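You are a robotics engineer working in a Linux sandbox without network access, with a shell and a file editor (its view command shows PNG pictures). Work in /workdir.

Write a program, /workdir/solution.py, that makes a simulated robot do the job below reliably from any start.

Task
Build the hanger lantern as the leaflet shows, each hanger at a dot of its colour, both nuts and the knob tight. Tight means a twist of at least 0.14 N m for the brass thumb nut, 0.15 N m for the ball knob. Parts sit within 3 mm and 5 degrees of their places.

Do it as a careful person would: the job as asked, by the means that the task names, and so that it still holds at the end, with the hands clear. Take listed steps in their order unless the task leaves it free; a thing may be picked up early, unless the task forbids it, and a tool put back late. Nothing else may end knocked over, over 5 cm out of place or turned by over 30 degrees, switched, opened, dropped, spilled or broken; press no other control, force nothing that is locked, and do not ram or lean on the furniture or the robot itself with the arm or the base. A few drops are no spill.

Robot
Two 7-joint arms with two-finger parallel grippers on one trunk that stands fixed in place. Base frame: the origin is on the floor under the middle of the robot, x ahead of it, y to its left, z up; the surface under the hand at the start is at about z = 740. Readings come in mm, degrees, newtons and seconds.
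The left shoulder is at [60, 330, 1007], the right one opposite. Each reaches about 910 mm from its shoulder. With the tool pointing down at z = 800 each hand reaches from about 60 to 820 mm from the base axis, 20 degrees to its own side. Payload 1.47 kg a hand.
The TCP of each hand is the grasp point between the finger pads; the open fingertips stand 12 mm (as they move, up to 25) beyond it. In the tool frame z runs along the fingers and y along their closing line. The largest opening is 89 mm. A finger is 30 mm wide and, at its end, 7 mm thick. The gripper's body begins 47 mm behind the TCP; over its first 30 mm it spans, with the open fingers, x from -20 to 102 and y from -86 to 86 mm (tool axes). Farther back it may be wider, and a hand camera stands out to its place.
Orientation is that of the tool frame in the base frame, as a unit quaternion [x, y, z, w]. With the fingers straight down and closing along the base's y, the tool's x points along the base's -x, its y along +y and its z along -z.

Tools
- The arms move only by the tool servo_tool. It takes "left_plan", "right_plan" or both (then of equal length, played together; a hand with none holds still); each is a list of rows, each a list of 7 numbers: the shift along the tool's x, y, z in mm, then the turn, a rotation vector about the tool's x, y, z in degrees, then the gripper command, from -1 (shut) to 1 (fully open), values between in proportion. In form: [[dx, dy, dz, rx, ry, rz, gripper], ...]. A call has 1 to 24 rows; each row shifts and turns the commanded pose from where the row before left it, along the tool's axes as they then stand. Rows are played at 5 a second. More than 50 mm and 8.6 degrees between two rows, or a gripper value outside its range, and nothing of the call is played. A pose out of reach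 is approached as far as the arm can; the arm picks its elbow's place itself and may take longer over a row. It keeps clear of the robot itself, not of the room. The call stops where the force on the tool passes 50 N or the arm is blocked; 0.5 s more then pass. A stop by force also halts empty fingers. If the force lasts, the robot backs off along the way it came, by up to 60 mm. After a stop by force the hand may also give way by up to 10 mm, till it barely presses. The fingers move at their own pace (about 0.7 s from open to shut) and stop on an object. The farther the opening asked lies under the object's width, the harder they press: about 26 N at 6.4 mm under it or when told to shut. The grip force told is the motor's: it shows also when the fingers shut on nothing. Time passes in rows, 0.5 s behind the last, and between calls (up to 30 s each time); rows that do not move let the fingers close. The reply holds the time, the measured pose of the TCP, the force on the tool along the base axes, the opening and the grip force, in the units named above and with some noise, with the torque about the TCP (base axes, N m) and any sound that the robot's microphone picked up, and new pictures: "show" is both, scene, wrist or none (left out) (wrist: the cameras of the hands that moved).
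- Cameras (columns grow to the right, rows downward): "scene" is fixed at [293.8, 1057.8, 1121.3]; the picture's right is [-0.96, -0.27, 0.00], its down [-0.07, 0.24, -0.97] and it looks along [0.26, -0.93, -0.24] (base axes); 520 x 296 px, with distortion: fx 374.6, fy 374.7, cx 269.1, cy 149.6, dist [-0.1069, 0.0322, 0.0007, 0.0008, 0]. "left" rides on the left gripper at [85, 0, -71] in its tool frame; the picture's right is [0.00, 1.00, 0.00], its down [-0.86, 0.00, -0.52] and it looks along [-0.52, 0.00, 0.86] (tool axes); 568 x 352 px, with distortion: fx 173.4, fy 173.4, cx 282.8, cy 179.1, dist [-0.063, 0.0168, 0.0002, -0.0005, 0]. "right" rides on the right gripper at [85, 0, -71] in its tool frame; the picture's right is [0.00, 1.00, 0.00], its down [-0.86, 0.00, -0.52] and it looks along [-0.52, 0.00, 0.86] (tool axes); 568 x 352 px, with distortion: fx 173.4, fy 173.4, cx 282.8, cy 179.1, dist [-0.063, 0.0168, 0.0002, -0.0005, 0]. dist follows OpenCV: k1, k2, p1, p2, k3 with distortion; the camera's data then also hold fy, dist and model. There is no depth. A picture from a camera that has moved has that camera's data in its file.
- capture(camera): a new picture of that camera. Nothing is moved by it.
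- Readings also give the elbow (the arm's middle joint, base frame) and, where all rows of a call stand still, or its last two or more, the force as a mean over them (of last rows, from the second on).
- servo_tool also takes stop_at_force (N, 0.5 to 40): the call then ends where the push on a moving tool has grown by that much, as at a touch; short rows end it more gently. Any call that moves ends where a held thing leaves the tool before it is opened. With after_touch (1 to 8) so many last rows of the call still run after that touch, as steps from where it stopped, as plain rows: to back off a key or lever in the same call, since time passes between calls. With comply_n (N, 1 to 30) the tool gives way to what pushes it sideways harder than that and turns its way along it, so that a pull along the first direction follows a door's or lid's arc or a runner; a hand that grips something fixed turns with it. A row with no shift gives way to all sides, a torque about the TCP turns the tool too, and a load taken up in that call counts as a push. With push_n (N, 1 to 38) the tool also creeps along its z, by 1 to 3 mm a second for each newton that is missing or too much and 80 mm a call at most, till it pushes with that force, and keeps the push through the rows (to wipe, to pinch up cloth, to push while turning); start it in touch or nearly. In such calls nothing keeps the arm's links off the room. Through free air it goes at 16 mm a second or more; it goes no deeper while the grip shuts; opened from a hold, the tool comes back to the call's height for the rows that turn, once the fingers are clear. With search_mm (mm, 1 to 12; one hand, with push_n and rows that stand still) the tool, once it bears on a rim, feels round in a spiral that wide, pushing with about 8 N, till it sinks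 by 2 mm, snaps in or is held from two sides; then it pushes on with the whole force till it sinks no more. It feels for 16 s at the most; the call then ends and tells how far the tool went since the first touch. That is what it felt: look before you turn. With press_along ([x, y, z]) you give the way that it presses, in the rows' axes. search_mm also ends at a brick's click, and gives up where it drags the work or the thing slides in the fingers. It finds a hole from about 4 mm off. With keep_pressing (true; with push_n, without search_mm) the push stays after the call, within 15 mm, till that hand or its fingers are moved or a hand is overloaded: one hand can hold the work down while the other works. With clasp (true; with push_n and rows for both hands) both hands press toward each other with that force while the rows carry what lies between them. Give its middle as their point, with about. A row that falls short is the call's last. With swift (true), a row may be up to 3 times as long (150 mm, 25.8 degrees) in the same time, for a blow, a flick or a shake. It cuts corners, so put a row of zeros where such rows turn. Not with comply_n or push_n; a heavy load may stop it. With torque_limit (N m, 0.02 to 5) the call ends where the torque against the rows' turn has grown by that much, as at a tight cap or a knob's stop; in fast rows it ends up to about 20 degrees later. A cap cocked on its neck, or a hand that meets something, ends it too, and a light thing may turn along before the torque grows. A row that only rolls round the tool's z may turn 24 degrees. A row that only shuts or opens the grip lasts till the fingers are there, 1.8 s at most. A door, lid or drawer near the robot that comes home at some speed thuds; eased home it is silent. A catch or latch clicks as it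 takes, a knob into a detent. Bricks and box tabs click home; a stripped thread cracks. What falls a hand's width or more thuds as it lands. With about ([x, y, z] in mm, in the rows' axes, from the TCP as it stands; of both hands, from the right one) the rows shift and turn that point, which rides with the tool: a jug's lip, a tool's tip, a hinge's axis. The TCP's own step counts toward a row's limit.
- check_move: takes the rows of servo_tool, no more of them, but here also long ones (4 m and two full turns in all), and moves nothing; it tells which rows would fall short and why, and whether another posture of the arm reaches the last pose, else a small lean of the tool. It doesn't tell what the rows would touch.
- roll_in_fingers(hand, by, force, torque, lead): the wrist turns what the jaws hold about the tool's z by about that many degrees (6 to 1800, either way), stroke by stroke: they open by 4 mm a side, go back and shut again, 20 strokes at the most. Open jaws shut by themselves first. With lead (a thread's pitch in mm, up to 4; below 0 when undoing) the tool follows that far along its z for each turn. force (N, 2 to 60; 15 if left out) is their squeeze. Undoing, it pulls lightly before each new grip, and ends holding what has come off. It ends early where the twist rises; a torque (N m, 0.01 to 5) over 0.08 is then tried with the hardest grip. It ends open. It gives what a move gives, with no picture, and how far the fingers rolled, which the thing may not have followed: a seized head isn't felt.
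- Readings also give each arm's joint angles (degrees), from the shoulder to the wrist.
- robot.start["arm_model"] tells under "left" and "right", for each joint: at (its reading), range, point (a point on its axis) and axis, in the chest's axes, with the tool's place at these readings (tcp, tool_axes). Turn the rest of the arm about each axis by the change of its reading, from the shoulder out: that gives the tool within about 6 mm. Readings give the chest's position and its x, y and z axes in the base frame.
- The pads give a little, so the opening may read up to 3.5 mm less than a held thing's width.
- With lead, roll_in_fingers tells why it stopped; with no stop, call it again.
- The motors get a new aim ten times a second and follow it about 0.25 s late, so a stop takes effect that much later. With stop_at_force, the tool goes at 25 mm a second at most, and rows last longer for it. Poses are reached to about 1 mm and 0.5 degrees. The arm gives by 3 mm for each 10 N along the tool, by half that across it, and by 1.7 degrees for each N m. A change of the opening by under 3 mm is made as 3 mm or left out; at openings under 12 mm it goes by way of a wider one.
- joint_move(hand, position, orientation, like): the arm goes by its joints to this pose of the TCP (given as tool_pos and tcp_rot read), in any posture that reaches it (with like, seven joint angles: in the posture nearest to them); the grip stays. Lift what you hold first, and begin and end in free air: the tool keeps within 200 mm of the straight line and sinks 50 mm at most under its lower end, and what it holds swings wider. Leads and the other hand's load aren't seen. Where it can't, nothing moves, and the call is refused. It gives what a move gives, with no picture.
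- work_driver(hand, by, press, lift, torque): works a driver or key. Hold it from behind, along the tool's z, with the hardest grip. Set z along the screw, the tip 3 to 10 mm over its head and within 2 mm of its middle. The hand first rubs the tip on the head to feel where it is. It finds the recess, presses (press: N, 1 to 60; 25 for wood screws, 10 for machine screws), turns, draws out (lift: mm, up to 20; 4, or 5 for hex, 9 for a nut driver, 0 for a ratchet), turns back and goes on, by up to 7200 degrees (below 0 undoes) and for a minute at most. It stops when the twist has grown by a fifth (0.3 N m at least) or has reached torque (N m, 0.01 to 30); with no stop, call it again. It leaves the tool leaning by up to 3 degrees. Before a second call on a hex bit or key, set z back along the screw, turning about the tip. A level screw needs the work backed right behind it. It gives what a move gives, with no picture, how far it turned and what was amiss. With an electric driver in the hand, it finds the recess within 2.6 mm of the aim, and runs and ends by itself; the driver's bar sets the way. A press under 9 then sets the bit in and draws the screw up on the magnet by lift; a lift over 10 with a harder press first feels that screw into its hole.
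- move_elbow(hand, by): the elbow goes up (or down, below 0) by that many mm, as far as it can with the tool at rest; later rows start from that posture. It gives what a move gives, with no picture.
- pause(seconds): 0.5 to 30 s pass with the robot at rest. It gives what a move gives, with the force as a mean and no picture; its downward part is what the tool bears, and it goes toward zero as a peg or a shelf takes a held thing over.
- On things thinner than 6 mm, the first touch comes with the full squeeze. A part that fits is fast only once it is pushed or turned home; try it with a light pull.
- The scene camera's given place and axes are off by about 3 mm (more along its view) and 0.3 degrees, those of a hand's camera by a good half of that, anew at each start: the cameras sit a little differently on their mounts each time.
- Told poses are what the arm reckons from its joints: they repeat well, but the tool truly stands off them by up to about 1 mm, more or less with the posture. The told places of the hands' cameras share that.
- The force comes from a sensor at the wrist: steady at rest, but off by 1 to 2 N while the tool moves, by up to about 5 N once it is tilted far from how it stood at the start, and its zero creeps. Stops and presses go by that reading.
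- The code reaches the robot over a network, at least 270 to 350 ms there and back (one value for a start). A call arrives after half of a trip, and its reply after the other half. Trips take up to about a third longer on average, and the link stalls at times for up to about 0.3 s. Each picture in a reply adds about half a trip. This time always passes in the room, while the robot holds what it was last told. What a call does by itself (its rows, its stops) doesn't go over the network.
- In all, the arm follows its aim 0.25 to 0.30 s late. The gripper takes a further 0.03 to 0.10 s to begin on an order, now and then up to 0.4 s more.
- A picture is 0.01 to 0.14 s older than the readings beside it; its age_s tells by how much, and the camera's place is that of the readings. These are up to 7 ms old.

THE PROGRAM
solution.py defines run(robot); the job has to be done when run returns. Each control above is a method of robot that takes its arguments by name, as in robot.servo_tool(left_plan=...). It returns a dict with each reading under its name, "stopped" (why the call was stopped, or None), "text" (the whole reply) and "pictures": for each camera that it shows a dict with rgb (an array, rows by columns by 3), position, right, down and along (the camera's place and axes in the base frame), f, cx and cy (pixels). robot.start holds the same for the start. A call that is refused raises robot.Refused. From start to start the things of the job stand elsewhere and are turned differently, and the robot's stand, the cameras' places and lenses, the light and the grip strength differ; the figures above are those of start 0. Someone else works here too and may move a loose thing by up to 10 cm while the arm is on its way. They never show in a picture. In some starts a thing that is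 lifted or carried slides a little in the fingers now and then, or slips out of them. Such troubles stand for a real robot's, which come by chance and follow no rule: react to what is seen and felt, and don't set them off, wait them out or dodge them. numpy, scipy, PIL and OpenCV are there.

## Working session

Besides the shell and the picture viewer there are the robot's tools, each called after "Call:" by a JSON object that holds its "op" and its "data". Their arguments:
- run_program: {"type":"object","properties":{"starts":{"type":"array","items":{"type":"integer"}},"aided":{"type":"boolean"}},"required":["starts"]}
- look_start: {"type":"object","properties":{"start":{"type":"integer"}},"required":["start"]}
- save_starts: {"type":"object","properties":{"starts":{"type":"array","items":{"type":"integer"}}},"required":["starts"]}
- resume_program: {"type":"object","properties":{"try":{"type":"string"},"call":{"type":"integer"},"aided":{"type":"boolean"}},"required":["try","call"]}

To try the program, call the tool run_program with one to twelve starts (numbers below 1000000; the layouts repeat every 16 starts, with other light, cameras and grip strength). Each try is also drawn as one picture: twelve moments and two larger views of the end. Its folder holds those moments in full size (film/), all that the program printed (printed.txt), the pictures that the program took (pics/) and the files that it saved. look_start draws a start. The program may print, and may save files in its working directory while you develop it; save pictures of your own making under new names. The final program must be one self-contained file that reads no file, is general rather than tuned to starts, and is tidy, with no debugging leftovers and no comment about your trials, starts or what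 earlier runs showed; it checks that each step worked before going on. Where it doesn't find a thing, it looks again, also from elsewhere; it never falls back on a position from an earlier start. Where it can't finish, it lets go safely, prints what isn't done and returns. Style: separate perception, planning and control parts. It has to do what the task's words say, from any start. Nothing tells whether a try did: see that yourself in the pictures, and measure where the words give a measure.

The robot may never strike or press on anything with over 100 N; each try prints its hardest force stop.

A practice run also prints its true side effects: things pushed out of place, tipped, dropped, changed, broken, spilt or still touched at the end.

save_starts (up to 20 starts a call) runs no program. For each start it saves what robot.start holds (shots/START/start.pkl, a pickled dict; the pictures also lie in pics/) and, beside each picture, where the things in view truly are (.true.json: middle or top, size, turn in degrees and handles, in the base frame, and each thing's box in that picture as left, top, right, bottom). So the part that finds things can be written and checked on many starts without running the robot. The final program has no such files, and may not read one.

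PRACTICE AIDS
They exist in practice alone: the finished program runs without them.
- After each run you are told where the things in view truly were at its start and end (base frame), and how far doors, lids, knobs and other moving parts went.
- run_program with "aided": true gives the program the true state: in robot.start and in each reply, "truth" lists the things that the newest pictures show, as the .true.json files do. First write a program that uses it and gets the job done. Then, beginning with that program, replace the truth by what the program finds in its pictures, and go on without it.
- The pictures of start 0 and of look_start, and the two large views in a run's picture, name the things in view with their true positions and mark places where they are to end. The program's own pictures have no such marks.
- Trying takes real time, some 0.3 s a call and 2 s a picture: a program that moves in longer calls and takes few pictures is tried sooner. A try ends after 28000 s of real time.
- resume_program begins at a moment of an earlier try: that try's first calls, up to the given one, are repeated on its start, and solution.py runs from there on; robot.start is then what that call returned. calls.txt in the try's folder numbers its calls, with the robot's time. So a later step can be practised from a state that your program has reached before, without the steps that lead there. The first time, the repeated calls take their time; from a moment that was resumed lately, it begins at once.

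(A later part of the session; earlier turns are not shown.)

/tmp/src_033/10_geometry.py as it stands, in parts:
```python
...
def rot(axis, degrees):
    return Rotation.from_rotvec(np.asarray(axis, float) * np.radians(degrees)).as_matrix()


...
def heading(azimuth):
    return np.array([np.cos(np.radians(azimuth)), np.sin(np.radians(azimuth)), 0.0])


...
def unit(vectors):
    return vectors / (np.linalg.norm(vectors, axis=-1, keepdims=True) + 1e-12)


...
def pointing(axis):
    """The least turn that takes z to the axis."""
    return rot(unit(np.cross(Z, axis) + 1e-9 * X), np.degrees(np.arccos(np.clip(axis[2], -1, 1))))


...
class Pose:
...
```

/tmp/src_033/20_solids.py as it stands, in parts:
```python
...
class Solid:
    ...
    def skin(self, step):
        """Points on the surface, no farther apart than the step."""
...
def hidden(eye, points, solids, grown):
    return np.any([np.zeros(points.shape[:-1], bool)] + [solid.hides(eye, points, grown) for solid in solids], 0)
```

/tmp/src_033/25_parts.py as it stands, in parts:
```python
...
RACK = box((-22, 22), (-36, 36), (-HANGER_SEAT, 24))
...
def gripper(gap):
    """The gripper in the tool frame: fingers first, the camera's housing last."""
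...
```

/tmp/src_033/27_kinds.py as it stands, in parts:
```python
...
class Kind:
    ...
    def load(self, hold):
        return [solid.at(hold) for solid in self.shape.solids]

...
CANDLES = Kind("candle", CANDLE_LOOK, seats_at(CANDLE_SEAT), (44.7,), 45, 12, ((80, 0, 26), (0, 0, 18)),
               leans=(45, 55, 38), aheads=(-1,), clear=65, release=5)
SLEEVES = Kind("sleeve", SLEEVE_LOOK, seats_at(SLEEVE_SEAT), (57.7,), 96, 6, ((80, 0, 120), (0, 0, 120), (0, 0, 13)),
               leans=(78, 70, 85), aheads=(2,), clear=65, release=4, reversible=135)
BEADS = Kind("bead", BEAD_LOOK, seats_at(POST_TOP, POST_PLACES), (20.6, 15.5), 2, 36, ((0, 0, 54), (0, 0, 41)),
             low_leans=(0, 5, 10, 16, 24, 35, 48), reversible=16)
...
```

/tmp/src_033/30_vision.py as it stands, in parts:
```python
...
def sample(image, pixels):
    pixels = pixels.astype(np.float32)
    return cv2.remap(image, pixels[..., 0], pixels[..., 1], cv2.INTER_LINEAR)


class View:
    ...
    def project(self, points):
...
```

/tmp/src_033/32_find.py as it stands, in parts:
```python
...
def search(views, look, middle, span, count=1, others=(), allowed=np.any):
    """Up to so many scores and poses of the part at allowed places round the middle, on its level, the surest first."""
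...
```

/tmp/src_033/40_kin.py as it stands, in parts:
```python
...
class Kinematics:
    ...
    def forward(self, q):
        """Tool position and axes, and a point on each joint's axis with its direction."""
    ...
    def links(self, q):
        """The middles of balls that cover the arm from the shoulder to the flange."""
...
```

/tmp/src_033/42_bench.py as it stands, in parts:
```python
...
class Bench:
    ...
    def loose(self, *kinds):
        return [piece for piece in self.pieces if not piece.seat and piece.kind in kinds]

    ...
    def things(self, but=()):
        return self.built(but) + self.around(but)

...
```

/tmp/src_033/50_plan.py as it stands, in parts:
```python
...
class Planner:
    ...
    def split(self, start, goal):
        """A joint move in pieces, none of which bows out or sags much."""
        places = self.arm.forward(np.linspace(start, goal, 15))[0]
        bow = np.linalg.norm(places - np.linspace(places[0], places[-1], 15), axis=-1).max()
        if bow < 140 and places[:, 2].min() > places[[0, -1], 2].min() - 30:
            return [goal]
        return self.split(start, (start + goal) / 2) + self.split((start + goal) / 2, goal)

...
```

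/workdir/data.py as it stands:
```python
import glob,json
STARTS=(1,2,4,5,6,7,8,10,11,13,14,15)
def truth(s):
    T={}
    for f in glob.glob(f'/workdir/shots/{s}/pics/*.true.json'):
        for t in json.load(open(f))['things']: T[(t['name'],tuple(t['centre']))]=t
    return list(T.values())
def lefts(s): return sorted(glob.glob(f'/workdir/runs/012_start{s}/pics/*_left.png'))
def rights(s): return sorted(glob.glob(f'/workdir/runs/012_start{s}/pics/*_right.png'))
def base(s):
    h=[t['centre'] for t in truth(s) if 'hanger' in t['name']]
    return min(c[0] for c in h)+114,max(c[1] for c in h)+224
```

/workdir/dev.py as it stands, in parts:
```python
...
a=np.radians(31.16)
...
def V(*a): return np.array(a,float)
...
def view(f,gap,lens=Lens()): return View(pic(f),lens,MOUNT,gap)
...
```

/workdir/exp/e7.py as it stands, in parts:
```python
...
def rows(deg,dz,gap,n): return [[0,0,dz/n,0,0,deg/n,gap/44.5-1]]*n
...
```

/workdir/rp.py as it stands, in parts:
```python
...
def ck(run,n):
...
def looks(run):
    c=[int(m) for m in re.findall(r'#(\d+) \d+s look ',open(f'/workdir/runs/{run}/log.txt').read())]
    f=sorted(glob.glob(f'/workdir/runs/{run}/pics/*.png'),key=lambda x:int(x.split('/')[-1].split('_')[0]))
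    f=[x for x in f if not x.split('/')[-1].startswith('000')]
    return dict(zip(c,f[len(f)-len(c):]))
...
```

```bash
cd /workdir && awk 'NR>900 && NR<1075' runs/034_start84/log.txt | grep -n "truth wooden bead \[5[0-9]*.0, [12]\|TEXT\|REFUS" | cut -c1-150; sed -n '983,1072p' runs/034_start84/log.txt | grep -v "SEARCH\|look\|^      0" | cut -c1-150 | tail -48; grep "truth wooden bead" runs/034_start84/log.txt | wc -l
```

```text
46:       truth wooden bead [502.0, 199.0, 757.0] 101.0 0 [749.0, 765.0]
48:       truth wooden bead [502.0, 199.0, 757.0] 101.0 0 [749.0, 765.0]
171:       truth wooden bead [528.0, 201.0, 757.0] 105.0 0 [749.0, 765.0]
173:       truth wooden bead [528.0, 201.0, 757.0] 105.0 0 [749.0, 765.0]
== #434 1760s add bead
 - #434 1760s inspect bead [ 583.5 -349.5  749.5] y-175.2 t90.0 True
   #435 1778s jm r p[ 571.6 -347.3  844.5] e[ 0.  -0.4  0.1] F[-1.3  0.1 -0.7] Tz-0.05 gap36.1 q [-6, 18, -1, 115, 21, 51, 69]
   #437 1780s jm r p[ 570.8 -347.5  884.2] e[-0.8 -0.2 -0.3] F[-1.3  0.4 -0.1] Tz-0.06 gap36.1 q [-6, 15, -2, 113, 19, 56, 70]
   #438 1783s jm r p[ 602.8 -360.7  893. ] e[-0.1 -0.4  0.4] F[-1.  -0.2 -0.4] Tz-0.02 gap36.1 q [-5, 31, 1, 84, 2, 80, -14]
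 - #439 1783s inspect bead [ 497.8 -288.3  745. ] y-152.0 t90.0 True
   #440 1808s jm r p[ 650.3 -354.  1236.6] e[-0.6 -0.5  0.3] F[-0.1 -0.2  0.1] Tz0.03 gap36.1 q [-5, -12, 0, 116, -83, 13, -68]
   #441 1811s jm r p[ 267.3 -300.  1036.1] e[-0.3 -0.1  0.6] F[-0.5 -0.5 -0.2] Tz0.03 gap36.1 q [-4, -56, 0, 148, -169, -55, -122]
   #442 1814s jm r p[ 390.9 -114.7 1219.7] e[0.5 0.4 0.1] F[-1.3 -1.4 -0.1] Tz0.03 gap36.1 q [1, -43, -1, 148, -86, -40, -114]
   #443 1817s jm r p[ 547.4 -297.9 1252.7] e[ 0.4  0.7 -0.2] F[-0.3 -0.5 -0.4] Tz0.07 gap36.1 q [2, -29, 0, 149, -3, -27, -104]
   #444 1821s jm r p[ 426.  -276.3  815.7] e[0.  0.6 0.2] F[-0.5 -0.4 -0.1] Tz0.03 gap36.1 q [4, -3, 8, 150, 166, 1, -88]
   #446 1826s jm r p[ 574.  -337.2 1081.9] e[0.4 0.7 0.7] F[-0.3 -0.7  0. ] Tz0.10 gap36.1 q [-6, -19, 8, 151, 12, -16, -119]
   #447 1831s jm r p[ 356.8 -286.8  945.2] e[ 0.1 -0.3 -0.5] F[-1.1 -0.4  0. ] Tz0.01 gap36.1 q [-15, -34, 7, 153, -151, -31, -143]
   #448 1834s jm r p[ 442.7 -314.8  826.2] e[0.4 0.6 0.3] F[-0.6  0.  -0.3] Tz0.00 gap36.1 q [-10, -7, 1, 158, -80, 1, -13]
       truth wooden bead [571.0, 351.0, 757.0] -70.0 0 [749.0, 765.0]
       truth wooden bead [571.0, 351.0, 757.0] -70.0 0 [749.0, 765.0]
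   #450 1850s jm r p[ 412.7 -315.6 1026.6] e[-0.   0.4  0.4] F[-0.8 -0.2 -0.5] Tz0.02 gap36.1 q [6, -46, 0, 155, -10, 45, -73]
   #451 1853s jm r p[ 594.5 -394.1  914. ] e[-0.1  0.1 -0.1] F[-1.1 -0.4 -0.6] Tz-0.01 gap36.1 q [-8, 8, -3, 122, 21, 38, -55]
   #452 1854s jm r p[ 594.4 -394.3  874.9] e[-0.2 -0.1  0.8] F[-1.8 -0.2 -0.1] Tz-0.04 gap36.1 q [-8, 11, -2, 124, 24, 32, -59]
   #454 1864s jm r p[ 409.3 -407.2  994. ] e[0.7 0.5 0.1] F[-0.8  0.2 -0.6] Tz0.02 gap36.1 q [-9, -37, 0, 151, -9, 49, 26]
   #455 1865s jm r p[ 444.4 -335.7  874. ] e[-0.2  0.6  0.1] F[-0.6 -0.2 -0.1] Tz0.02 gap36.1 q [0, -17, 1, 157, -24, 26, 52]
 - #456 1865s inspect bead [ 493.3 -343.6  747.3] y-171.4 t90.0 True
   #457 1873s jm r p[ 408.7 -407.   994.5] e[0.3 0.1 0.5] F[-0.6  0.  -0.6] Tz0.02 gap36.1 q [-10, -38, 1, 151, -8, 48, 25]
   #458 1875s jm r p[ 472.3 -333.4  840.4] e[ 0.   0.  -0.6] F[-1.1 -0.4 -0.6] Tz0.00 gap36.1 q [-4, -5, 3, 151, 25, 21, 98]
   #460 1880s jm r p[ 385.2 -358.9  846.7] e[ 0.2 -0.1  0.5] F[-0.9 -0.3 -0.4] Tz0.04 gap36.1 q [5, -6, 0, 145, 160, -22, 99]
   #461 1881s jm r p[ 454.9 -365.3  836.1] e[ 0.2 -0.4 -0.1] F[-1.  -0.1 -0.9] Tz0.01 gap36.1 q [3, 7, -2, 131, 164, -22, 92]
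 - #462 1881s inspect bead [ 558.6 -223.5  748.6] y-51.3 t90.0 True
       truth wooden bead [586.0, 358.0, 757.0] -66.0 0 [749.0, 765.0]
       truth wooden bead [586.0, 358.0, 757.0] -66.0 0 [749.0, 765.0]
   #463 1906s jm r p[ 423.3 -215.3  866.2] e[ 0.5  0.6 -0. ] F[-0.8 -0.7 -0.4] Tz0.04 gap36.1 q [12, 0, 22, 138, 142, -26, -135]
 - #464 1906s inspect bead [ 479.9 -340.   739.8] y4.2 t90.0 True
   #465 1918s jm r p[ 356.5 -236.5  876.7] e[-0.  -0.1  0.5] F[-0.8 -0.5 -0.3] Tz0.03 gap36.1 q [16, -15, 19, 149, 153, -26, -144]
   #466 1920s jm r p[ 512.1 -363.8 1167.5] e[ 0.4 -0.   0.2] F[-0.2 -0.6 -1. ] Tz0.08 gap36.1 q [-1, -24, 22, 145, 79, -38, -77]
   #467 1923s jm r p[ 461.5 -207.1 1427.3] e[-0.   0.5  0.3] F[-0.3 -0.9  0.1] Tz0.13 gap36.1 q [-13, -34, 23, 141, 2, -50, -7]
   #468 1925s jm r p[ 362.2  -46.8 1284.9] e[-0.2  0.1 -0. ] F[-1.5 -1.3 -0.1] Tz-0.04 gap36.1 q [-22, -44, 20, 138, -76, -58, 63]
   #469 1928s jm r p[ 270.8 -263.3 1086.1] e[ 0.1  0.2 -0.1] F[-1.5 -0.6 -0.7] Tz0.05 gap36.1 q [-42, -55, 23, 134, -151, -74, 133]
   #470 1930s jm r p[ 585.6 -308.1 1220.6] e[0.8 0.5 0.4] F[-0.6 -1.2  0.3] Tz0.18 gap36.1 q [-21, -24, 10, 134, -61, -14, 96]
   #471 1933s jm r p[ 491.1 -339.9  834.8] e[-0.1  0.7  0.2] F[-1.1 -0.3 -0.7] Tz-0.04 gap36.1 q [-9, 6, 1, 133, 22, 45, 66]
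   #473 1939s jm r p[ 489.  -372.7  829.6] e[ 0.6  0.  -0.6] F[-1.1 -0.3 -0.5] Tz-0.02 gap36.1 q [-5, 0, -1, 148, 38, 19, 166]
 - #474 1939s inspect bead [ 559.2 -307.1  755.6] y84.9 t90.0 True
   #475 1966s jm r p[ 524.  -336.6  891.6] e[0.3 0.2 0.1] F[-1.3 -0.7 -0.8] Tz-0.04 gap36.1 q [-5, 0, -3, 134, 33, 41, 22]
       truth wooden bead [586.0, 358.0, 757.0] -66.0 0 [749.0, 765.0]
       truth wooden bead [528.0, 201.0, 757.0] 105.0 0 [749.0, 765.0]
       truth wooden bead [586.0, 358.0, 757.0] -66.0 0 [749.0, 765.0]
91
```

```bash
cd /workdir && cat dev.py | head -70; cat > t61.py <<'EOF'
"collect close bead inspections: views + found pose + label, pickled for quick tests"
from rp import *
D=[]
for r in sorted(x.split('/')[1] for x in glob.glob('runs/03[0-4]_start*')):
    L=open(f'runs/{r}/log.txt').read().split('\n');P=looks(r);cks=sorted(int(re.search(r'ck_(\d+)',f)[1]) for f in glob.glob(f'runs/{r}/ck_*.pkl'))
    lk=[];gap=0;j=None
    for i,l in enumerate(L):
        g=re.search(r' gap([\d.]+)',l)
        if g: gap=float(g[1])
        q=re.search(r'#(\d+) \d+s look (\w+)',l)
        if q: lk.append((int(q[1]),q[2],gap))
        m=re.match(r'  SEARCH wood 20 (\d) ',l)
        if m:
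            k=i+1
            while re.match(r'      0\.',L[k]):
                w=re.match(r'\s+(\S+) \[(.*?)\] y(\S+) t(\S+)',L[k]);k+=1
                D.append(dict(run=r,looks=[(P[n],s,g) for n,s,g in lk[-int(m[1]):]],score=float(w[1]),p=list(map(float,w[2].split())),yaw=float(w[3]),tilt=float(w[4]),ck=cks[1],line=i,
                  taken=[x for x in L[k:k+25] if 'truth wooden' in x]))
    beads=[list(map(float,re.search(r'\[(.*?)\]',x)[1].split(','))) for x in L if 'truth wooden bead' in x]
    for d in D:
        if d['run']==r: d['beads']=beads
pickle.dump(D,open('/tmp/beads.pkl','wb'));print(len(D))
EOF
python t61.py
```

```text
import glob,json,sys,time
for f in sorted(glob.glob('/workdir/src/*.py')): exec(compile(open(f).read(),f,'exec'))
from data import *
np.set_printoptions(precision=2,suppress=True,linewidth=200)
a=np.radians(31.16)
MOUNT0=Pose(np.array([85.05,0,-70.3]),np.array([[0,1,0],[-np.cos(a),0,-np.sin(a)],[-np.sin(a),0,np.cos(a)]]).T)
def V(*a): return np.array(a,float)
def pic(f):
    f=f.replace('.png','');d=json.load(open(f+'.json'));d['rgb']=cv2.imread(f+'.png')[:,:,::-1].copy();return d
def view(f,gap,lens=Lens()): return View(pic(f),lens,MOUNT,gap)
def draw(items,out='v/a.png',size=480,cols=3,pad=10):
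    "items: (view,[(shape,pose,others)])"
    ims=[]
    for v,things in items:
        uv=np.concatenate([v.project(p@visible(v,s,p,o)[:,0]) for s,p,o in things])
        if not len(uv): continue
        lo=np.maximum(uv.min(0)-pad,0).astype(int);hi=np.minimum(uv.max(0)+pad,v.rgb.shape[1::-1]).astype(int)
        k=size/max(hi-lo);im=cv2.resize(v.rgb[lo[1]:hi[1],lo[0]:hi[0],::-1].astype(np.uint8),None,fx=k,fy=k,interpolation=cv2.INTER_CUBIC)
        for p in np.clip(uv,-999,999): cv2.circle(im,tuple(((p-lo+.5)*k).astype(int)),1,(255,0,255),-1)
        ims.append(cv2.copyMakeBorder(im,0,size+2-im.shape[0],0,size+2-im.shape[1],0))
    cols=min(cols,len(ims))
    while len(ims)%cols:ims.append(ims[0]*0)
    cv2.imwrite(out,np.vstack([np.hstack(ims[i:i+cols]) for i in range(0,len(ims),cols)]))
import pickle
def lens_of(s,i=0): return Lens(Pose(*pickle.load(open('/workdir/seat.pkl','rb'))[s,i]))
def survey_views(s): return [view(f,0,lens_of(s)) for f in lefts(s)[2:]]
def v0(run,n,gap,side='left'): return view(f'/workdir/runs/{run:03d}_start0/pics/{n:03d}_{side}',gap,lens_of(0,side=='right'))
def dimfit(make,D,cases,reaches=(3,2.5,2,1.5,1.5,1.2),sig=1.):
    "cases: [views,pose,doubt,others]"
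    K=list(D);D=dict(D);xs=[np.zeros(6) for c in cases]
    for it,reach in enumerate(reaches):
        H=np.eye(len(K))/sig**2;b=np.zeros(len(K));back=[];rs=[]
        shapes=[make(D)]+[make({**D,k:D[k]+1e-4}) for k in K]
        for (vs,p0,doubt,oth),x in zip(cases,xs):
            doubt=np.array(doubt,float);p=nudged(p0,x*doubt);R=[];W=[];A=[];G=[]
            for v in vs:
                eye=p.inv@v.pose.p;m=shapes[0].outline(eye);k=v.unhidden(carried(m,p),oth)
                if not k.any(): continue
                f,n,w=v.snap(carried(m[k],p),reach);res=lambda q,pts:((v.project(q@pts)-f)*n).sum(1)
                r=res(p,m[k,0]);R.append(r);W.append(w/(1+(r/(.2*reach))**2)/.4**2)
                A.append(np.array([(res(nudged(p0,(x+1e-4*e)*doubt),m[k,0])-r)/1e-4 for e in np.eye(6)]).T)
                g=[]
                for s in shapes[1:]:
                    mm=s.outline(eye);g.append((res(p,mm[k,0])-r)/1e-4 if len(mm)==len(m) else 0*r)
                G.append(np.array(g).T)
            r,w,A,G=map(np.concatenate,(R,W,A,G));G[np.abs(G)>50]=0
            N=np.linalg.inv(A.T@(A*w[:,None])+np.eye(6));AG=A.T@(G*w[:,None]);ar=A.T@(w*r)+x
            H+=G.T@(G*w[:,None])-AG.T@N@AG;b+=G.T@(w*r)-AG.T@N@ar;back.append((N,AG,ar));rs.append(np.median(np.abs(r[w>1])))
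        dd=-np.linalg.solve(H,b)*(it>0)
        xs=[x-N@(ar+AG@dd) for x,(N,AG,ar) in zip(xs,back)];D={k:D[k]+e for k,e in zip(K,dd)}
    print({k:(round(float(v),2),round(float(s),2)) for (k,v),s in zip(D.items(),np.sqrt(np.diag(np.linalg.inv(H))))},'res',np.round(np.median(rs),2))
    return make(D),[nudged(c[1],x*np.array(c[2])) for c,x in zip(cases,xs)]
def true_poses(s,name):
    return [upright(V(*t['centre'][:2],t['foot_top_z'][0]),t['yaw']) for t in truth(s) if name in t['name'] and t['tilt']<3]
427
```

```bash
cd /workdir && cat > t62.py <<'EOF'
from rp import *
D=pickle.load(open('/tmp/beads.pkl','rb'));J={};rows=[];ims={0:[],1:[]}
rng=np.random.default_rng(0)
for d in D:
    pose=Pose(V(*d['p']),rot(Z,d['yaw'])@rot(Y,d['tilt']));mid=pose@(8*Z)
    s=int(d['run'].split('start')[1])%16
    tb=d['beads']+[[852,120,750]]*(s==6)+[[359,284,750]]*(s in(5,8))
    true=min([np.linalg.norm(mid[:2]-b[:2]) for b in tb]+[99])<9
    if d['run'] not in J: J[d['run']]=ck(d['run'],d['ck'])
    j=J[d['run']];vs=[view(f,g,getattr(j,s_).lens) for f,s_,g in d['looks']]
    oth=j.bench.things([*j.bench.loose(BEADS,CANDLES,SLEEVES),RACK])
    per=[]
    for v in vs:
        toward=unit(v.pose.p-mid);face=Pose(mid,pointing(toward))
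        def at(r): return face@np.array([r*heading(a) for a in range(0,360,15)])
        def col(P):
            px=v.project(P)[None];ok=(sample(v.free,px)[0]>.99)&~hidden(v.pose.p,P,[],0)
            return np.log(sample(v.rgb,px)[0]+8),ok
        (i,a),(o,b)=col(at(7.5)),col(at(13.5));ok=a&b
        if ok.sum()<12: continue
        per.append((i[ok],o[ok],np.linalg.norm(v.pose.p-mid)))
        if len(vs)==2 and len(ims[true])<60 and rng.random()<.45:
            c=v.project(mid[None])[0];k=96/(44*173/np.linalg.norm(v.pose.p-mid))
            ims[true].append(cv2.warpAffine(v.rgb[...,::-1].astype(np.uint8),np.array([[k,0,48-k*c[0]],[0,k,48-k*c[1]]]),(96,96),flags=cv2.INTER_CUBIC))
    rows.append(dict(true=true,n=len(vs),score=d['score'],per=per,run=d['run'],mid=mid))
pickle.dump(rows,open('/tmp/beadrows.pkl','wb'))
def sheet(L): L=(L+[L[0]*0]*60)[:56];return np.vstack([np.hstack(L[i:i+14]) for i in range(0,56,14)])
cv2.imwrite('v/a.png',np.vstack([sheet(ims[1]),np.zeros((10,14*96,3),np.uint8),sheet(ims[0])]))
print(sum(r['true'] for r in rows),len(rows))
EOF
time python t62.py; cat > t63.py <<'EOF'
from rp import *
j=ck('034_start84',434);a=j.right.planner.arm;b=j.bench
for q in ([4,-3,8,150,166,1,-88],[-10,-7,1,158,-80,1,-13],[-4,-5,3,151,25,21,98],[5,-6,0,145,160,-22,99],[3,7,-2,131,164,-22,92],[0,-17,1,157,-24,26,52]):
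    q=V(*q);p,R,pts,ax=a.forward(q);t=Pose(p,R)
    low=min((s.at(t).skin(5) for s in gripper(36)),key=lambda P:P[:,2].min())
    print(q,'tool',p.round(),'z',R[:,2],'lowest grip',low[low[:,2].argmin()].round(),'wrist',pts[4].round(),pts[6].round(),'links low',a.links(q)[:,2].min().round())
print(b.site.p)
EOF
python t63.py
```

```text
165 427
[  4.  -3.   8. 150. 166.   1. -88.] tool [ 421. -272.  811.] z [ 0.55  0.11 -0.83] lowest grip [ 410. -265.  776.] wrist [ 342. -270. 1057.] [ 339. -290.  936.] links low 981.0
[-10.  -7.   1. 158. -80.   1. -13.] tool [ 448. -320.  831.] z [ 0.47 -0.09 -0.88] lowest grip [ 439. -305.  797.] wrist [ 307. -369. 1042.] [ 377. -306.  962.] links low 1011.0
[ -4.  -5.   3. 151.  25.  21.  98.] tool [ 473. -330.  840.] z [ 0.26  0.14 -0.96] lowest grip [ 451. -327.  810.] wrist [ 342. -335. 1063.] [ 435. -352.  984.] links low 1036.0
[  5.  -6.   0. 145. 160. -22.  99.] tool [ 384. -358.  845.] z [ 0.35 -0.1  -0.93] lowest grip [ 367. -351.  811.] wrist [ 364. -303. 1096.] [ 331. -343.  984.] links low 1035.0
[  3.   7.  -2. 131. 164. -22.  92.] tool [ 453. -369.  835.] z [ 0.35 -0.1  -0.93] lowest grip [ 435. -362.  802.] wrist [ 434. -323. 1089.] [ 400. -353.  975.] links low 1026.0
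[  0. -17.   1. 157. -24.  26.  52.] tool [ 440. -340.  871.] z [ 0.27 -0.18 -0.95] lowest grip [ 447. -316.  843.] wrist [ 304. -325. 1090.] [ 399. -314. 1013.] links low 1065.0
[666.42 104.6  747.34]
real	0m29.097s
user	0m28.789s
sys	0m0.936s
```

```bash
cd /workdir; ls src; wc -l src/*; cat b.sh; cat ed.py
```

```text
10_geometry.py
20_solids.py
25_parts.py
27_kinds.py
30_vision.py
32_find.py
34_track.py
40_kin.py
42_bench.py
50_plan.py
60_hand.py
70_job.py
   115 src/10_geometry.py
   134 src/20_solids.py
   116 src/25_parts.py
   159 src/27_kinds.py
   188 src/30_vision.py
   158 src/32_find.py
    63 src/34_track.py
    76 src/40_kin.py
   210 src/42_bench.py
   352 src/50_plan.py
   198 src/60_hand.py
   565 src/70_job.py
  2334 total
#!/bin/bash
# b.sh final | b.sh dev [stop-expression] [resume-checkpoint]
cd /workdir; cat src/*.py > solution.py
if [ "$1" = dev ]; then
  cat exp/trace.py >> solution.py
  echo "STOP = ${2:-None}" >> solution.py
  echo "RESUME = '/workdir/runs/$3'" >> solution.py
  [ -f exp/patch.py ] && cat exp/patch.py >> solution.py
fi
python -c "exec(open('solution.py').read())" && wc -l solution.py
def edit(p,*pairs):
    p='/workdir/'+p;s=open(p).read()
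    for a,b in pairs:
        if isinstance(a,tuple):
            assert s.count(a[0])==1,(p,a,s.count(a[0]))
            i=s.index(a[0]);j=s.index(a[1],i) if a[1] else len(s);s=s[:i]+b+s[j:]
        else:
            assert s.count(a)==1,(p,a,s.count(a));s=s.replace(a,b)
    open(p,'w').write(s)
```

```bash
cd /workdir; cat src/42_bench.py src/32_find.py
```

```text
@dataclass(eq=False)
class Piece:
    """One part. Once it is fitted it has a seat, which is a pose in the lantern's frame."""

    kind: Kind
    pose: Pose
    sure: bool = False                    # whether its pose is known well enough to reach for it
    stray: bool = False                   # whether it has been lost, and so may rest in any way
    fallen: bool = False                  # whether it has to be stood up before it can be fitted
    seat: Pose = None
    tight: bool = False

    @property
    def solids(self):
        return [solid.at(self.pose) for solid in self.kind.shape.solids]

    @property
    def heart(self):
        return self.pose @ (HANGER_SPINE if self.kind in HANGER_KINDS else self.kind.look.spots).mean(0)

    @property
    def look(self):
        return FALLEN_LOOKS.get(self.kind.look, self.kind.look) if self.fallen else self.kind.look

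    @property
    def standing(self):
        return self.pose.tilt < 45 and not self.fallen

    @property
    def upside_down(self):
        return self.pose.tilt > 112

    def grips(self, tilt, shallow):
        """Pairs of its pose, with either end up if it doesn't stand, and the tool's pose in that frame."""
        kind = self.kind
        if self.standing:
            return [(self.pose, kind.grip(side, tilt, ahead)) for side in kind.sides for ahead in kind.aheads]
        grips = []
        for end in [self.pose] + [kind.reversed(self.pose)] * bool(kind.reversible):
            end, frames, depth = self._hanger_frames(end) if kind in HANGER_KINDS else self._round_frames(end)
            for axes, side, way in product(frames, (0, 180), (1, -1)):
                under = Pose(end @ (kind.waist * Z) - (kind.floor + depth - shallow) * axes[:, 2], axes)
                grip = end.inv @ under @ kind.grip(side, way * tilt)
                if kind in HANGER_KINDS:
                    corners = grip @ [(x, 0, fingertip(kind.width)) for x in (-PAD, PAD)]
                    grip += max(kind.floor - 1.5 - corners[:, 2].min(), 0) * Z
                grips.append((end, grip))
        return grips

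    def fitting_grips(self, tilt, shallow):
        """Those of the grips that come from its top end, and so serve to set it upright."""
        return [(end, grip) for end, grip in self.grips(tilt, shallow) if grip.R[2, 2] < 0.01 or self.upside_down]

    def rough_grips(self, tilt):
        """The tool's poses in any grip that serves to shift it, each with a cost for how unsure the grip is.

        A hanger is taken across a limb, and a small part from any side and with any part of the pads.
        """
        kind, tilts = self.kind, {tilt, -tilt}
        if kind in HANGER_KINDS:
            limbs = [(point, way) for point, way in carried(HANGER_LIMBS, self.pose) if abs(way[2]) < 0.7]
            leans = [(point - 2.6 * Z, lean(azimuth_of(way) + side, tilt))
                     for (point, way), side, tilt in product(limbs, (0, 180), tilts)]
            return [(Pose(point + axes @ [PAD * np.sign(axes[2, 0]), 0, -fingertip(8)], axes), 0.0)
                    for point, axes in leans]
        if not kind.small:
            return [(end @ grip, 0.0) for end, grip in self.grips(tilt, 0)]
        waist, yaw = self.pose @ (kind.waist * Z), azimuth_of(self.pose.R[:, 2])
        leans = [(lean(yaw + side, tilt), 2.0 * bool(side % 180) + 4.0 * bool(side % 90))
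                 for side, tilt in product(range(0, 360, 30), tilts)]
        return [(Pose(waist + axes @ [aside, 0, 7 - shallow - fingertip(kind.width)], axes),
                 askew + 0.3 * abs(aside) + shallow)
                for (axes, askew), aside, shallow in product(leans, (0, 10, -10), (0, 3))]

    def _round_frames(self, end):
        """The pose, axes with y along the closing line, and how far under its waist the fingertips go."""
        height = (end @ (self.kind.waist * Z))[2] - lowest(self.kind.shape.solids, end)
        yaws = range(0, 180, 15) if end.tilt > 170 else [azimuth_of(end.R[:, 2])]
        return end, [rot(Z, yaw) for yaw in yaws], min(height - 2, 0.35 * self.kind.width)

    def _hanger_frames(self, end):
        """The same for a hanger. One that lies nearly flat is taken level, and rights itself between the pads."""
        roll = np.degrees(np.arctan(end.R[2, 0] / (end.R[2, 1] + 1e-9)))
        if abs(roll) < 20 and end.tilt > 45:
            end = end @ upright(0 * Z, -roll)
        across_edges = [end.R @ rot(X, way) @ rot(Z, 90) for way in (90, -90)]
        across_faces = [end.R @ rot(Y, way) for way in (90, -90)]
        return end, [axes for axes in across_edges + across_faces if axes[2, 2] > -0.3], 2.8


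class Bench:
    """What is known of where things are."""

    def __init__(self, site):
        self.site = self.lantern = site
        self.play = upright(0 * Z)
        self.pieces, self.slots, self.parked, self.dots = [], [], {}, {}
        self.base_seen, self.in_hand = False, []
        self.snags, self.setbacks = [], 0

    def loose(self, *kinds):
        return [piece for piece in self.pieces if not piece.seat and piece.kind in kinds]

    def fitted(self, *kinds):
        return [piece for piece in self.pieces if piece.seat and piece.kind in kinds]

    def lacking(self, kind):
        return kind.count - sum(piece.kind is kind for piece in self.pieces + self.in_hand)

    def astray(self, kind):
        return self.lacking(kind) or any(piece.stray and not piece.sure for piece in self.loose(kind))

    def unseen(self):
        """Where things may stand that are not known yet, or no longer."""
        if not self.base_seen:
            return [WHOLE_AREA]
        return [area for area, kinds in ((PARTS_AREA, (CANDLES, SLEEVES)), (RACKS_AREA, HANGER_KINDS))
                if any(map(self.astray, kinds))]

    def floors(self):
        """The solids on whose level tops a part may come to rest."""
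        roofs = [piece.kind.shape.bulk[0].at(piece.pose) for piece in self.fitted(DISCS, LIDS)]
        return [TABLE.at(self.site), BOARD.at(self.site), BASE.bulk[0].at(self.lantern), *roofs[-1:]]

    def under(self, point):
        """Where something that falls from the point lands."""
        tops = [floor.top for floor in self.floors() if floor.overhang(point) < 0 and floor.top < point[2] + 5]
        return flat(point) + max(tops, default=self.site.p[2]) * Z

    def on_table(self, point):
        return TABLE.at(self.site).overhang(point) < 0

    def bears(self, point):
        """Whether the point is on a floor's top, and not well inside the next higher one."""
        near = [(floor.top - point[2], floor.overhang(point)) for floor in self.floors()]
        return (any(abs(rise) < 1 and out < 0 for rise, out in near)
                and not any(1 < rise < 40 and out < -8 for rise, out in near))

    def shunned(self, piece):
        """Whether it has too often come to nothing to go for something small at this place."""
        snags = sum(np.linalg.norm(piece.heart - snag) < 12 for snag in self.snags)
        return piece.kind.small and snags > (1 if piece.stray else 3)

    def lose(self, piece):
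        """Notes that the piece is no longer where it was, but perhaps somewhere under that place."""
        piece.pose = upright(self.under(piece.pose.p), piece.pose.yaw)
        piece.seat, piece.sure, piece.stray = None, False, True

    def stray(self, kind, pose):
        """A piece for a part that was lost and is seen at this pose."""
        pose = kind.reversed(pose) if kind.reversible and pose.tilt > 90 else pose
        if kind.small and pose.tilt < 20:
            pose = upright(pose @ kind.shape.middle - kind.shape.middle, pose.yaw)
        fallen = not self.racked(pose) if kind in HANGER_KINDS else pose.tilt > 45 and kind is not BEADS
        return Piece(kind, pose, stray=True, fallen=fallen)

    def racked(self, hanger):
        """Whether a hanger at this pose stands as the racks hold it."""
        local = self.site.inv @ hanger
        return (local.tilt < 6 and abs(local.yaw) < 8 and abs(local.p[2] - HANGER_SEAT) < 5
                and RACKS_AREA.overhang(local.p) < 0)

    def add(self, piece):
        """Takes in a piece that has been found. A hanger in a rack shows where a slot is."""
        self.pieces.append(piece)
        if piece.kind in HANGER_KINDS and not piece.fallen:
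            offsets = [np.linalg.norm(slot.p - piece.pose.p) for slot in self.slots]
            if min(offsets, default=np.inf) > 5:
                self.slots = [slot for slot, offset in zip(self.slots, offsets) if offset > 25] + [piece.pose]

    def free_slots(self):
        feet = [piece.pose.p for piece in self.loose(*HANGER_KINDS) if not piece.fallen]
        return [slot for slot in self.slots if all(np.linalg.norm(foot - slot.p) > 20 for foot in feet)]

    def place_of(self, kind, seat):
        """Where a seat is. What rides on the disc or leans in its slots shares the disc's play."""
        low, high, slot = self.lantern @ seat, self.lantern @ self.play @ seat, DISC_SEAT * Z
        if kind in HANGER_KINDS:
            return low.turned(rot(np.cross(Z, high @ slot - low @ slot) / DISC_SEAT, np.degrees(1)), low.p)
        return high if kind in (DISCS, LIDS, KNOBS) else low

    def free_seats(self, kind):
        taken = [piece.seat.p for piece in self.fitted(kind)]
        seats = [seat for seat in kind.seats if not any(np.allclose(seat.p, place) for place in taken)]
        return [seat for seat in seats if kind not in HANGER_KINDS or self.dots[seat] == kind.look.paint]

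    def set_lantern(self, lantern, play):
        self.lantern, self.play = lantern, play
        for piece in self.pieces:
            if piece.seat:
                piece.pose = self.place_of(piece.kind, piece.seat)

    def built(self, but=()):
        fitted = [solid for piece in self.pieces if piece.seat and piece not in but for solid in piece.solids]
        return fitted + [solid.at(self.lantern) for solid in BASE.solids if BASE not in but]

    def around(self, but=()):
        loose = [solid for piece in self.pieces if not piece.seat and piece not in but for solid in piece.solids]
        racks = [RACK.at(slot) for slot in self.slots if RACK not in but]
        return loose + racks + [solid.at(self.site) for solid in JIG + RAILS]

    def things(self, but=()):
        return self.built(but) + self.around(but)

    def obstacles(self, arm, but=()):
        """All that is in an arm's way, with the other arm where it rests."""
        room = [solid.at(self.site) for solid in (TABLE, BOARD, LEAFLET, SHELVES, *self.unseen())]
        return self.things(but) + room + sum((body for other, body in self.parked.items() if other is not arm), [])


def calibrate(views, base):
    """A camera's true seat, from views of the fingers and of the base. Also gives the base's pose."""
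    openings = sorted({round(view.gap / 8) for view in views})
    fingers = {(side, opened): finger_shape(side, opened) for side in (-1, 1) for opened in (False, True)}

    def scene(numbers):
        lens, place, things = Lens(nudged(upright(0 * Z), numbers)), nudged(base, numbers[6:12]), []
        for view, sag in zip(views, numbers[12 + len(openings):].reshape(-1, 3)):
            view = view.through(lens)
            inner = (view.gap / 2 + 0.45 if view.gap > 3 else -0.7) + numbers[12 + openings.index(round(view.gap / 8))]
            things.append((view, BASE, place + sag, ()))
            things += [(view, fingers[side, view.gap > 20], view.tool @ upright([0, side * inner, fingertip(view.gap)]),
                        None) for side in (-1, 1)]
        return things

    doubt = [1.7, 1.7, 2.5, 0.2, 0.2, 0.2, 4, 4, 4, 0.05, 0.05, 2] + [0.2] * len(openings) + [0.5] * 3 * len(views)
    numbers = adjust(scene, doubt, (6, 4, 3, 2, 1.5))
    return Lens(nudged(upright(0 * Z), numbers)), nudged(base, numbers[6:12])


FAINT, LIKELY, CERTAIN = 0.12, 0.3, 0.45
SOFT_UNDERSIDE = 0.1                      # how much less of its outline a nut shows when it is upside down
PAINTS = {"wood": ((0.17, -0.29), (0.25, -0.35), (0.33, -0.6), (0.25, -0.22)), "pale": ((0.02, -0.08),),
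          "yellow": ((0.0, -0.33), (0.04, -0.55), (0.15, -0.85), (0.3, -1.3)), "teal": ((-0.35, -0.04), (-1.2, 0.0))}
BLENDS = {"cream": ("pale", "wood"), "brass": ("yellow",)}


def painted(colours, paint, slack):
    """Which of the colours are, within the slack, as near to the paint as to any other. Brass may also glare white."""
    tints = np.log((colours[..., [0, 2]] + 8) / (colours[..., [1]] + 8))
    off = {name: np.linalg.norm(tints[..., None, :] - samples, axis=-1).min(-1) for name, samples in PAINTS.items()}
    shown = np.min([off[name] for name in BLENDS.get(paint, [paint])], 0) <= np.min(list(off.values()), 0) + slack
    return shown | (paint == "brass") & (colours.min(-1) > 227)


def paint_share(views, points, paint, others=()):
    colours = np.concatenate([view.colours(points[~hidden(view.pose.p, points, others, 1)]) for view in views])
    return painted(colours, paint, 0.05).sum() / (len(colours) + 1)


def likeness(views, look, pose, others=()):
    """How surely the pictures show the part at this pose, from 0 to 1."""
    share = paint_share(views, pose @ look.spots, look.paint, others)
    return support(views, look.shape, pose, others) * min(1.0, 2 * share)


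def settle(views, look, place, others=()):
    """The part's pose near a place on a level top, in the way of resting that fits best."""
    middle = look.shape.middle

    def paint_merit(pose):
        if not len(look.brass):
            return 0.0
        return 0.3 * paint_share(views, pose @ look.brass, "brass", [look.shape.bulk[-1].at(pose)])

    def merit(pose, guess):
        afloat = max(abs((pose @ middle - guess @ middle)[2]) - 2, 0)
        flipped = look.paint == "brass" and pose.tilt > 135
        shown = support(views, look.shape, pose, others) + paint_merit(pose) + SOFT_UNDERSIDE * flipped
        return shown - look.sinking * afloat

    def refined(guesses):
        return max([(fit(views, look.shape, guess, look.doubt, others), guess) for guess in guesses],
                   key=lambda pair: merit(*pair))[0]

    guesses = [look.lies[0] + place]
    if len(look.lies) > 1:
        plain, *rest = [scan(views, look.shape, lie + place, 12, 1.5, 0.6, tile=16)[:1] for lie in look.lies]
        rest = sorted(sum(rest, []), key=lambda peak: -peak[0] - paint_merit(peak[1]))
        guesses = [pose for _, pose in plain + rest[:3]] or guesses
    best = refined(guesses)
    if best.tilt > 45:
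        turned = [best.turned(rot(Z, yaw), best @ middle) for yaw in range(0, 360, 4)]
        best = refined([max(turned, key=lambda pose: merit(pose, best))])
    turned = [best @ upright(0 * Z, yaw) for yaw in (0, 45, 90, 135)]
    return max(turned, key=lambda pose: support(views, look.key, pose)) if look.key else best


def search(views, look, middle, span, count=1, others=(), allowed=np.any):
    """Up to so many scores and poses of the part at allowed places round the middle, on its level, the surest first."""
    outlines = [(look.sketch, upright(look.lies[0].p))] if look.sketch else [(look.shape, lie) for lie in look.lies]
    peaks = [(score, peak, peak.p - lie.p) for shape, lie in outlines
             for score, peak in scan(views, shape, lie + middle, span, 3, 1.2)]
    peaks = (pair for _, *pair in sorted(peaks, key=first, reverse=True)
             if paint_share(views, pair[0] @ look.spots, look.paint) > 0.3 and allowed(pair[1]))
    found = []
    for peak, place in islice(peaks, 60):
        heart = peak @ look.spots.mean(0)
        taken = [*others, *[solid.at(pose) for _, pose in found for solid in look.shape.solids]]
        if (all(solid.distance(heart) > 4 for solid in taken)
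                and paint_share(views, peak @ look.spots, look.paint, others) > 0.3):
            pose = settle(views, look, place, others)
            apart = all(solid.distance(pose @ look.spots.mean(0)) > 4 for solid in others)
            found = distinct([*found, (apart * likeness(views, look, pose, others), pose)], look.shape)
        if len(found) > count + 2 or sum(score > CERTAIN for score, _ in found) >= count:
            break
    return [pair for pair in found if pair[0] > look.least][:count]


def distinct(found, shape):
    """The scores and poses, the surest first, but for those that share their room with a surer one."""
    kept = []
    for score, pose in sorted(found, key=first, reverse=True):
        if all(overlap(shape, pose, other) < 2 for _, other in kept):
            kept.append((score, pose))
    return kept


def paint_map(view, paint, others):
    """For each pixel, 1 on the paint and down to -1 far from it; 0 where a known thing may be in the way."""
    clear = cv2.erode(view.clear_of(others), np.ones((5, 5))) * view.free
    shown = painted(cv2.GaussianBlur(view.rgb, (0, 0), 0.8), paint, 0.0) * clear > 0
    shown = cv2.morphologyEx(shown.astype(np.uint8), cv2.MORPH_OPEN, np.ones((2, 2)))
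    nearness = cv2.GaussianBlur(np.maximum(1 - cv2.distanceTransform(1 - shown, cv2.DIST_L2, 3) / 5, -1), (0, 0), 1.0)
    return np.where(clear > 0, nearness, np.maximum(nearness, 0))


def search_fallen_hanger(views, look, middle, span, others):
    """The score and pose, if any, of a hanger that lies or leans in any way round a point of the board.

    Many guesses each feel their way to where the spine lies on the paint; the best are then fitted to the edges.
    """
    random, maps = np.random.default_rng(0), [paint_map(view, look.paint, others) for view in views]

    def merit(points):
        shown = np.mean([sample(field, view.project(points)) for view, field in zip(views, maps)], 0)
        height = points[..., 2] - middle[2]
        return (shown - 0.0005 * height - 0.1 * np.maximum(TABLE_LEVEL - height, 0)).mean(-1)

    def spines(places, axes):
        return places[:, None] + HANGER_SPINE @ axes.swapaxes(1, 2)

    def turns(spread):
        return Rotation.from_rotvec(random.normal(size=(len(spread), 3)) * spread[:, None], degrees=True).as_matrix()

    points = middle + random.uniform((-span, -span, 0), (span, span, 1), (30000, 3)) ** [1, 1, 4] * [1, 1, 230]
    points = np.repeat(points[np.argsort(-merit(points[:, None]))[:500]], 50, 0)
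    axes = Rotation.from_euler("z", random.uniform(0, 360, (len(points), 1)), degrees=True).as_matrix()
    axes = turns(random.choice([5, 5, 15, 60], len(points))) @ axes @ rot(X, 90)
    places = points - np.einsum("nij,nj->ni", axes, random.choice(HANGER_SPINE, len(points)))
    merits = merit(spines(places, axes))
    for count, rounds in ((600, 40), (60, 150)):
        best = np.argsort(-merits)[:count]
        places, axes, merits = places[best], axes[best], merits[best]
        for _ in range(rounds):
            spread = random.choice([0.5, 1.5, 4, 10], count)
            turn, pivots = turns(spread), spines(places, axes)[:, random.integers(len(HANGER_SPINE))]
            shifts = random.normal(size=(count, 3)) * spread[:, None]
            moved = pivots + np.einsum("nij,nj->ni", turn, places - pivots) + shifts
            scores = merit(spines(moved, turn @ axes))
            better = scores > merits
            places[better], axes[better], merits[better] = moved[better], (turn @ axes)[better], scores[better]
    poses = [fit(views, HANGER, Pose(places[i], axes[i]), (3, 3, 3, 2, 2, 2), others) for i in np.argsort(-merits)[:6]]
    whole = replace(look, spots=HANGER_SPINE)
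    score, pose = max([(likeness(views, whole, pose, others), pose) for pose in poses], key=first)
    return [(score, pose)] if score > LIKELY else []
```

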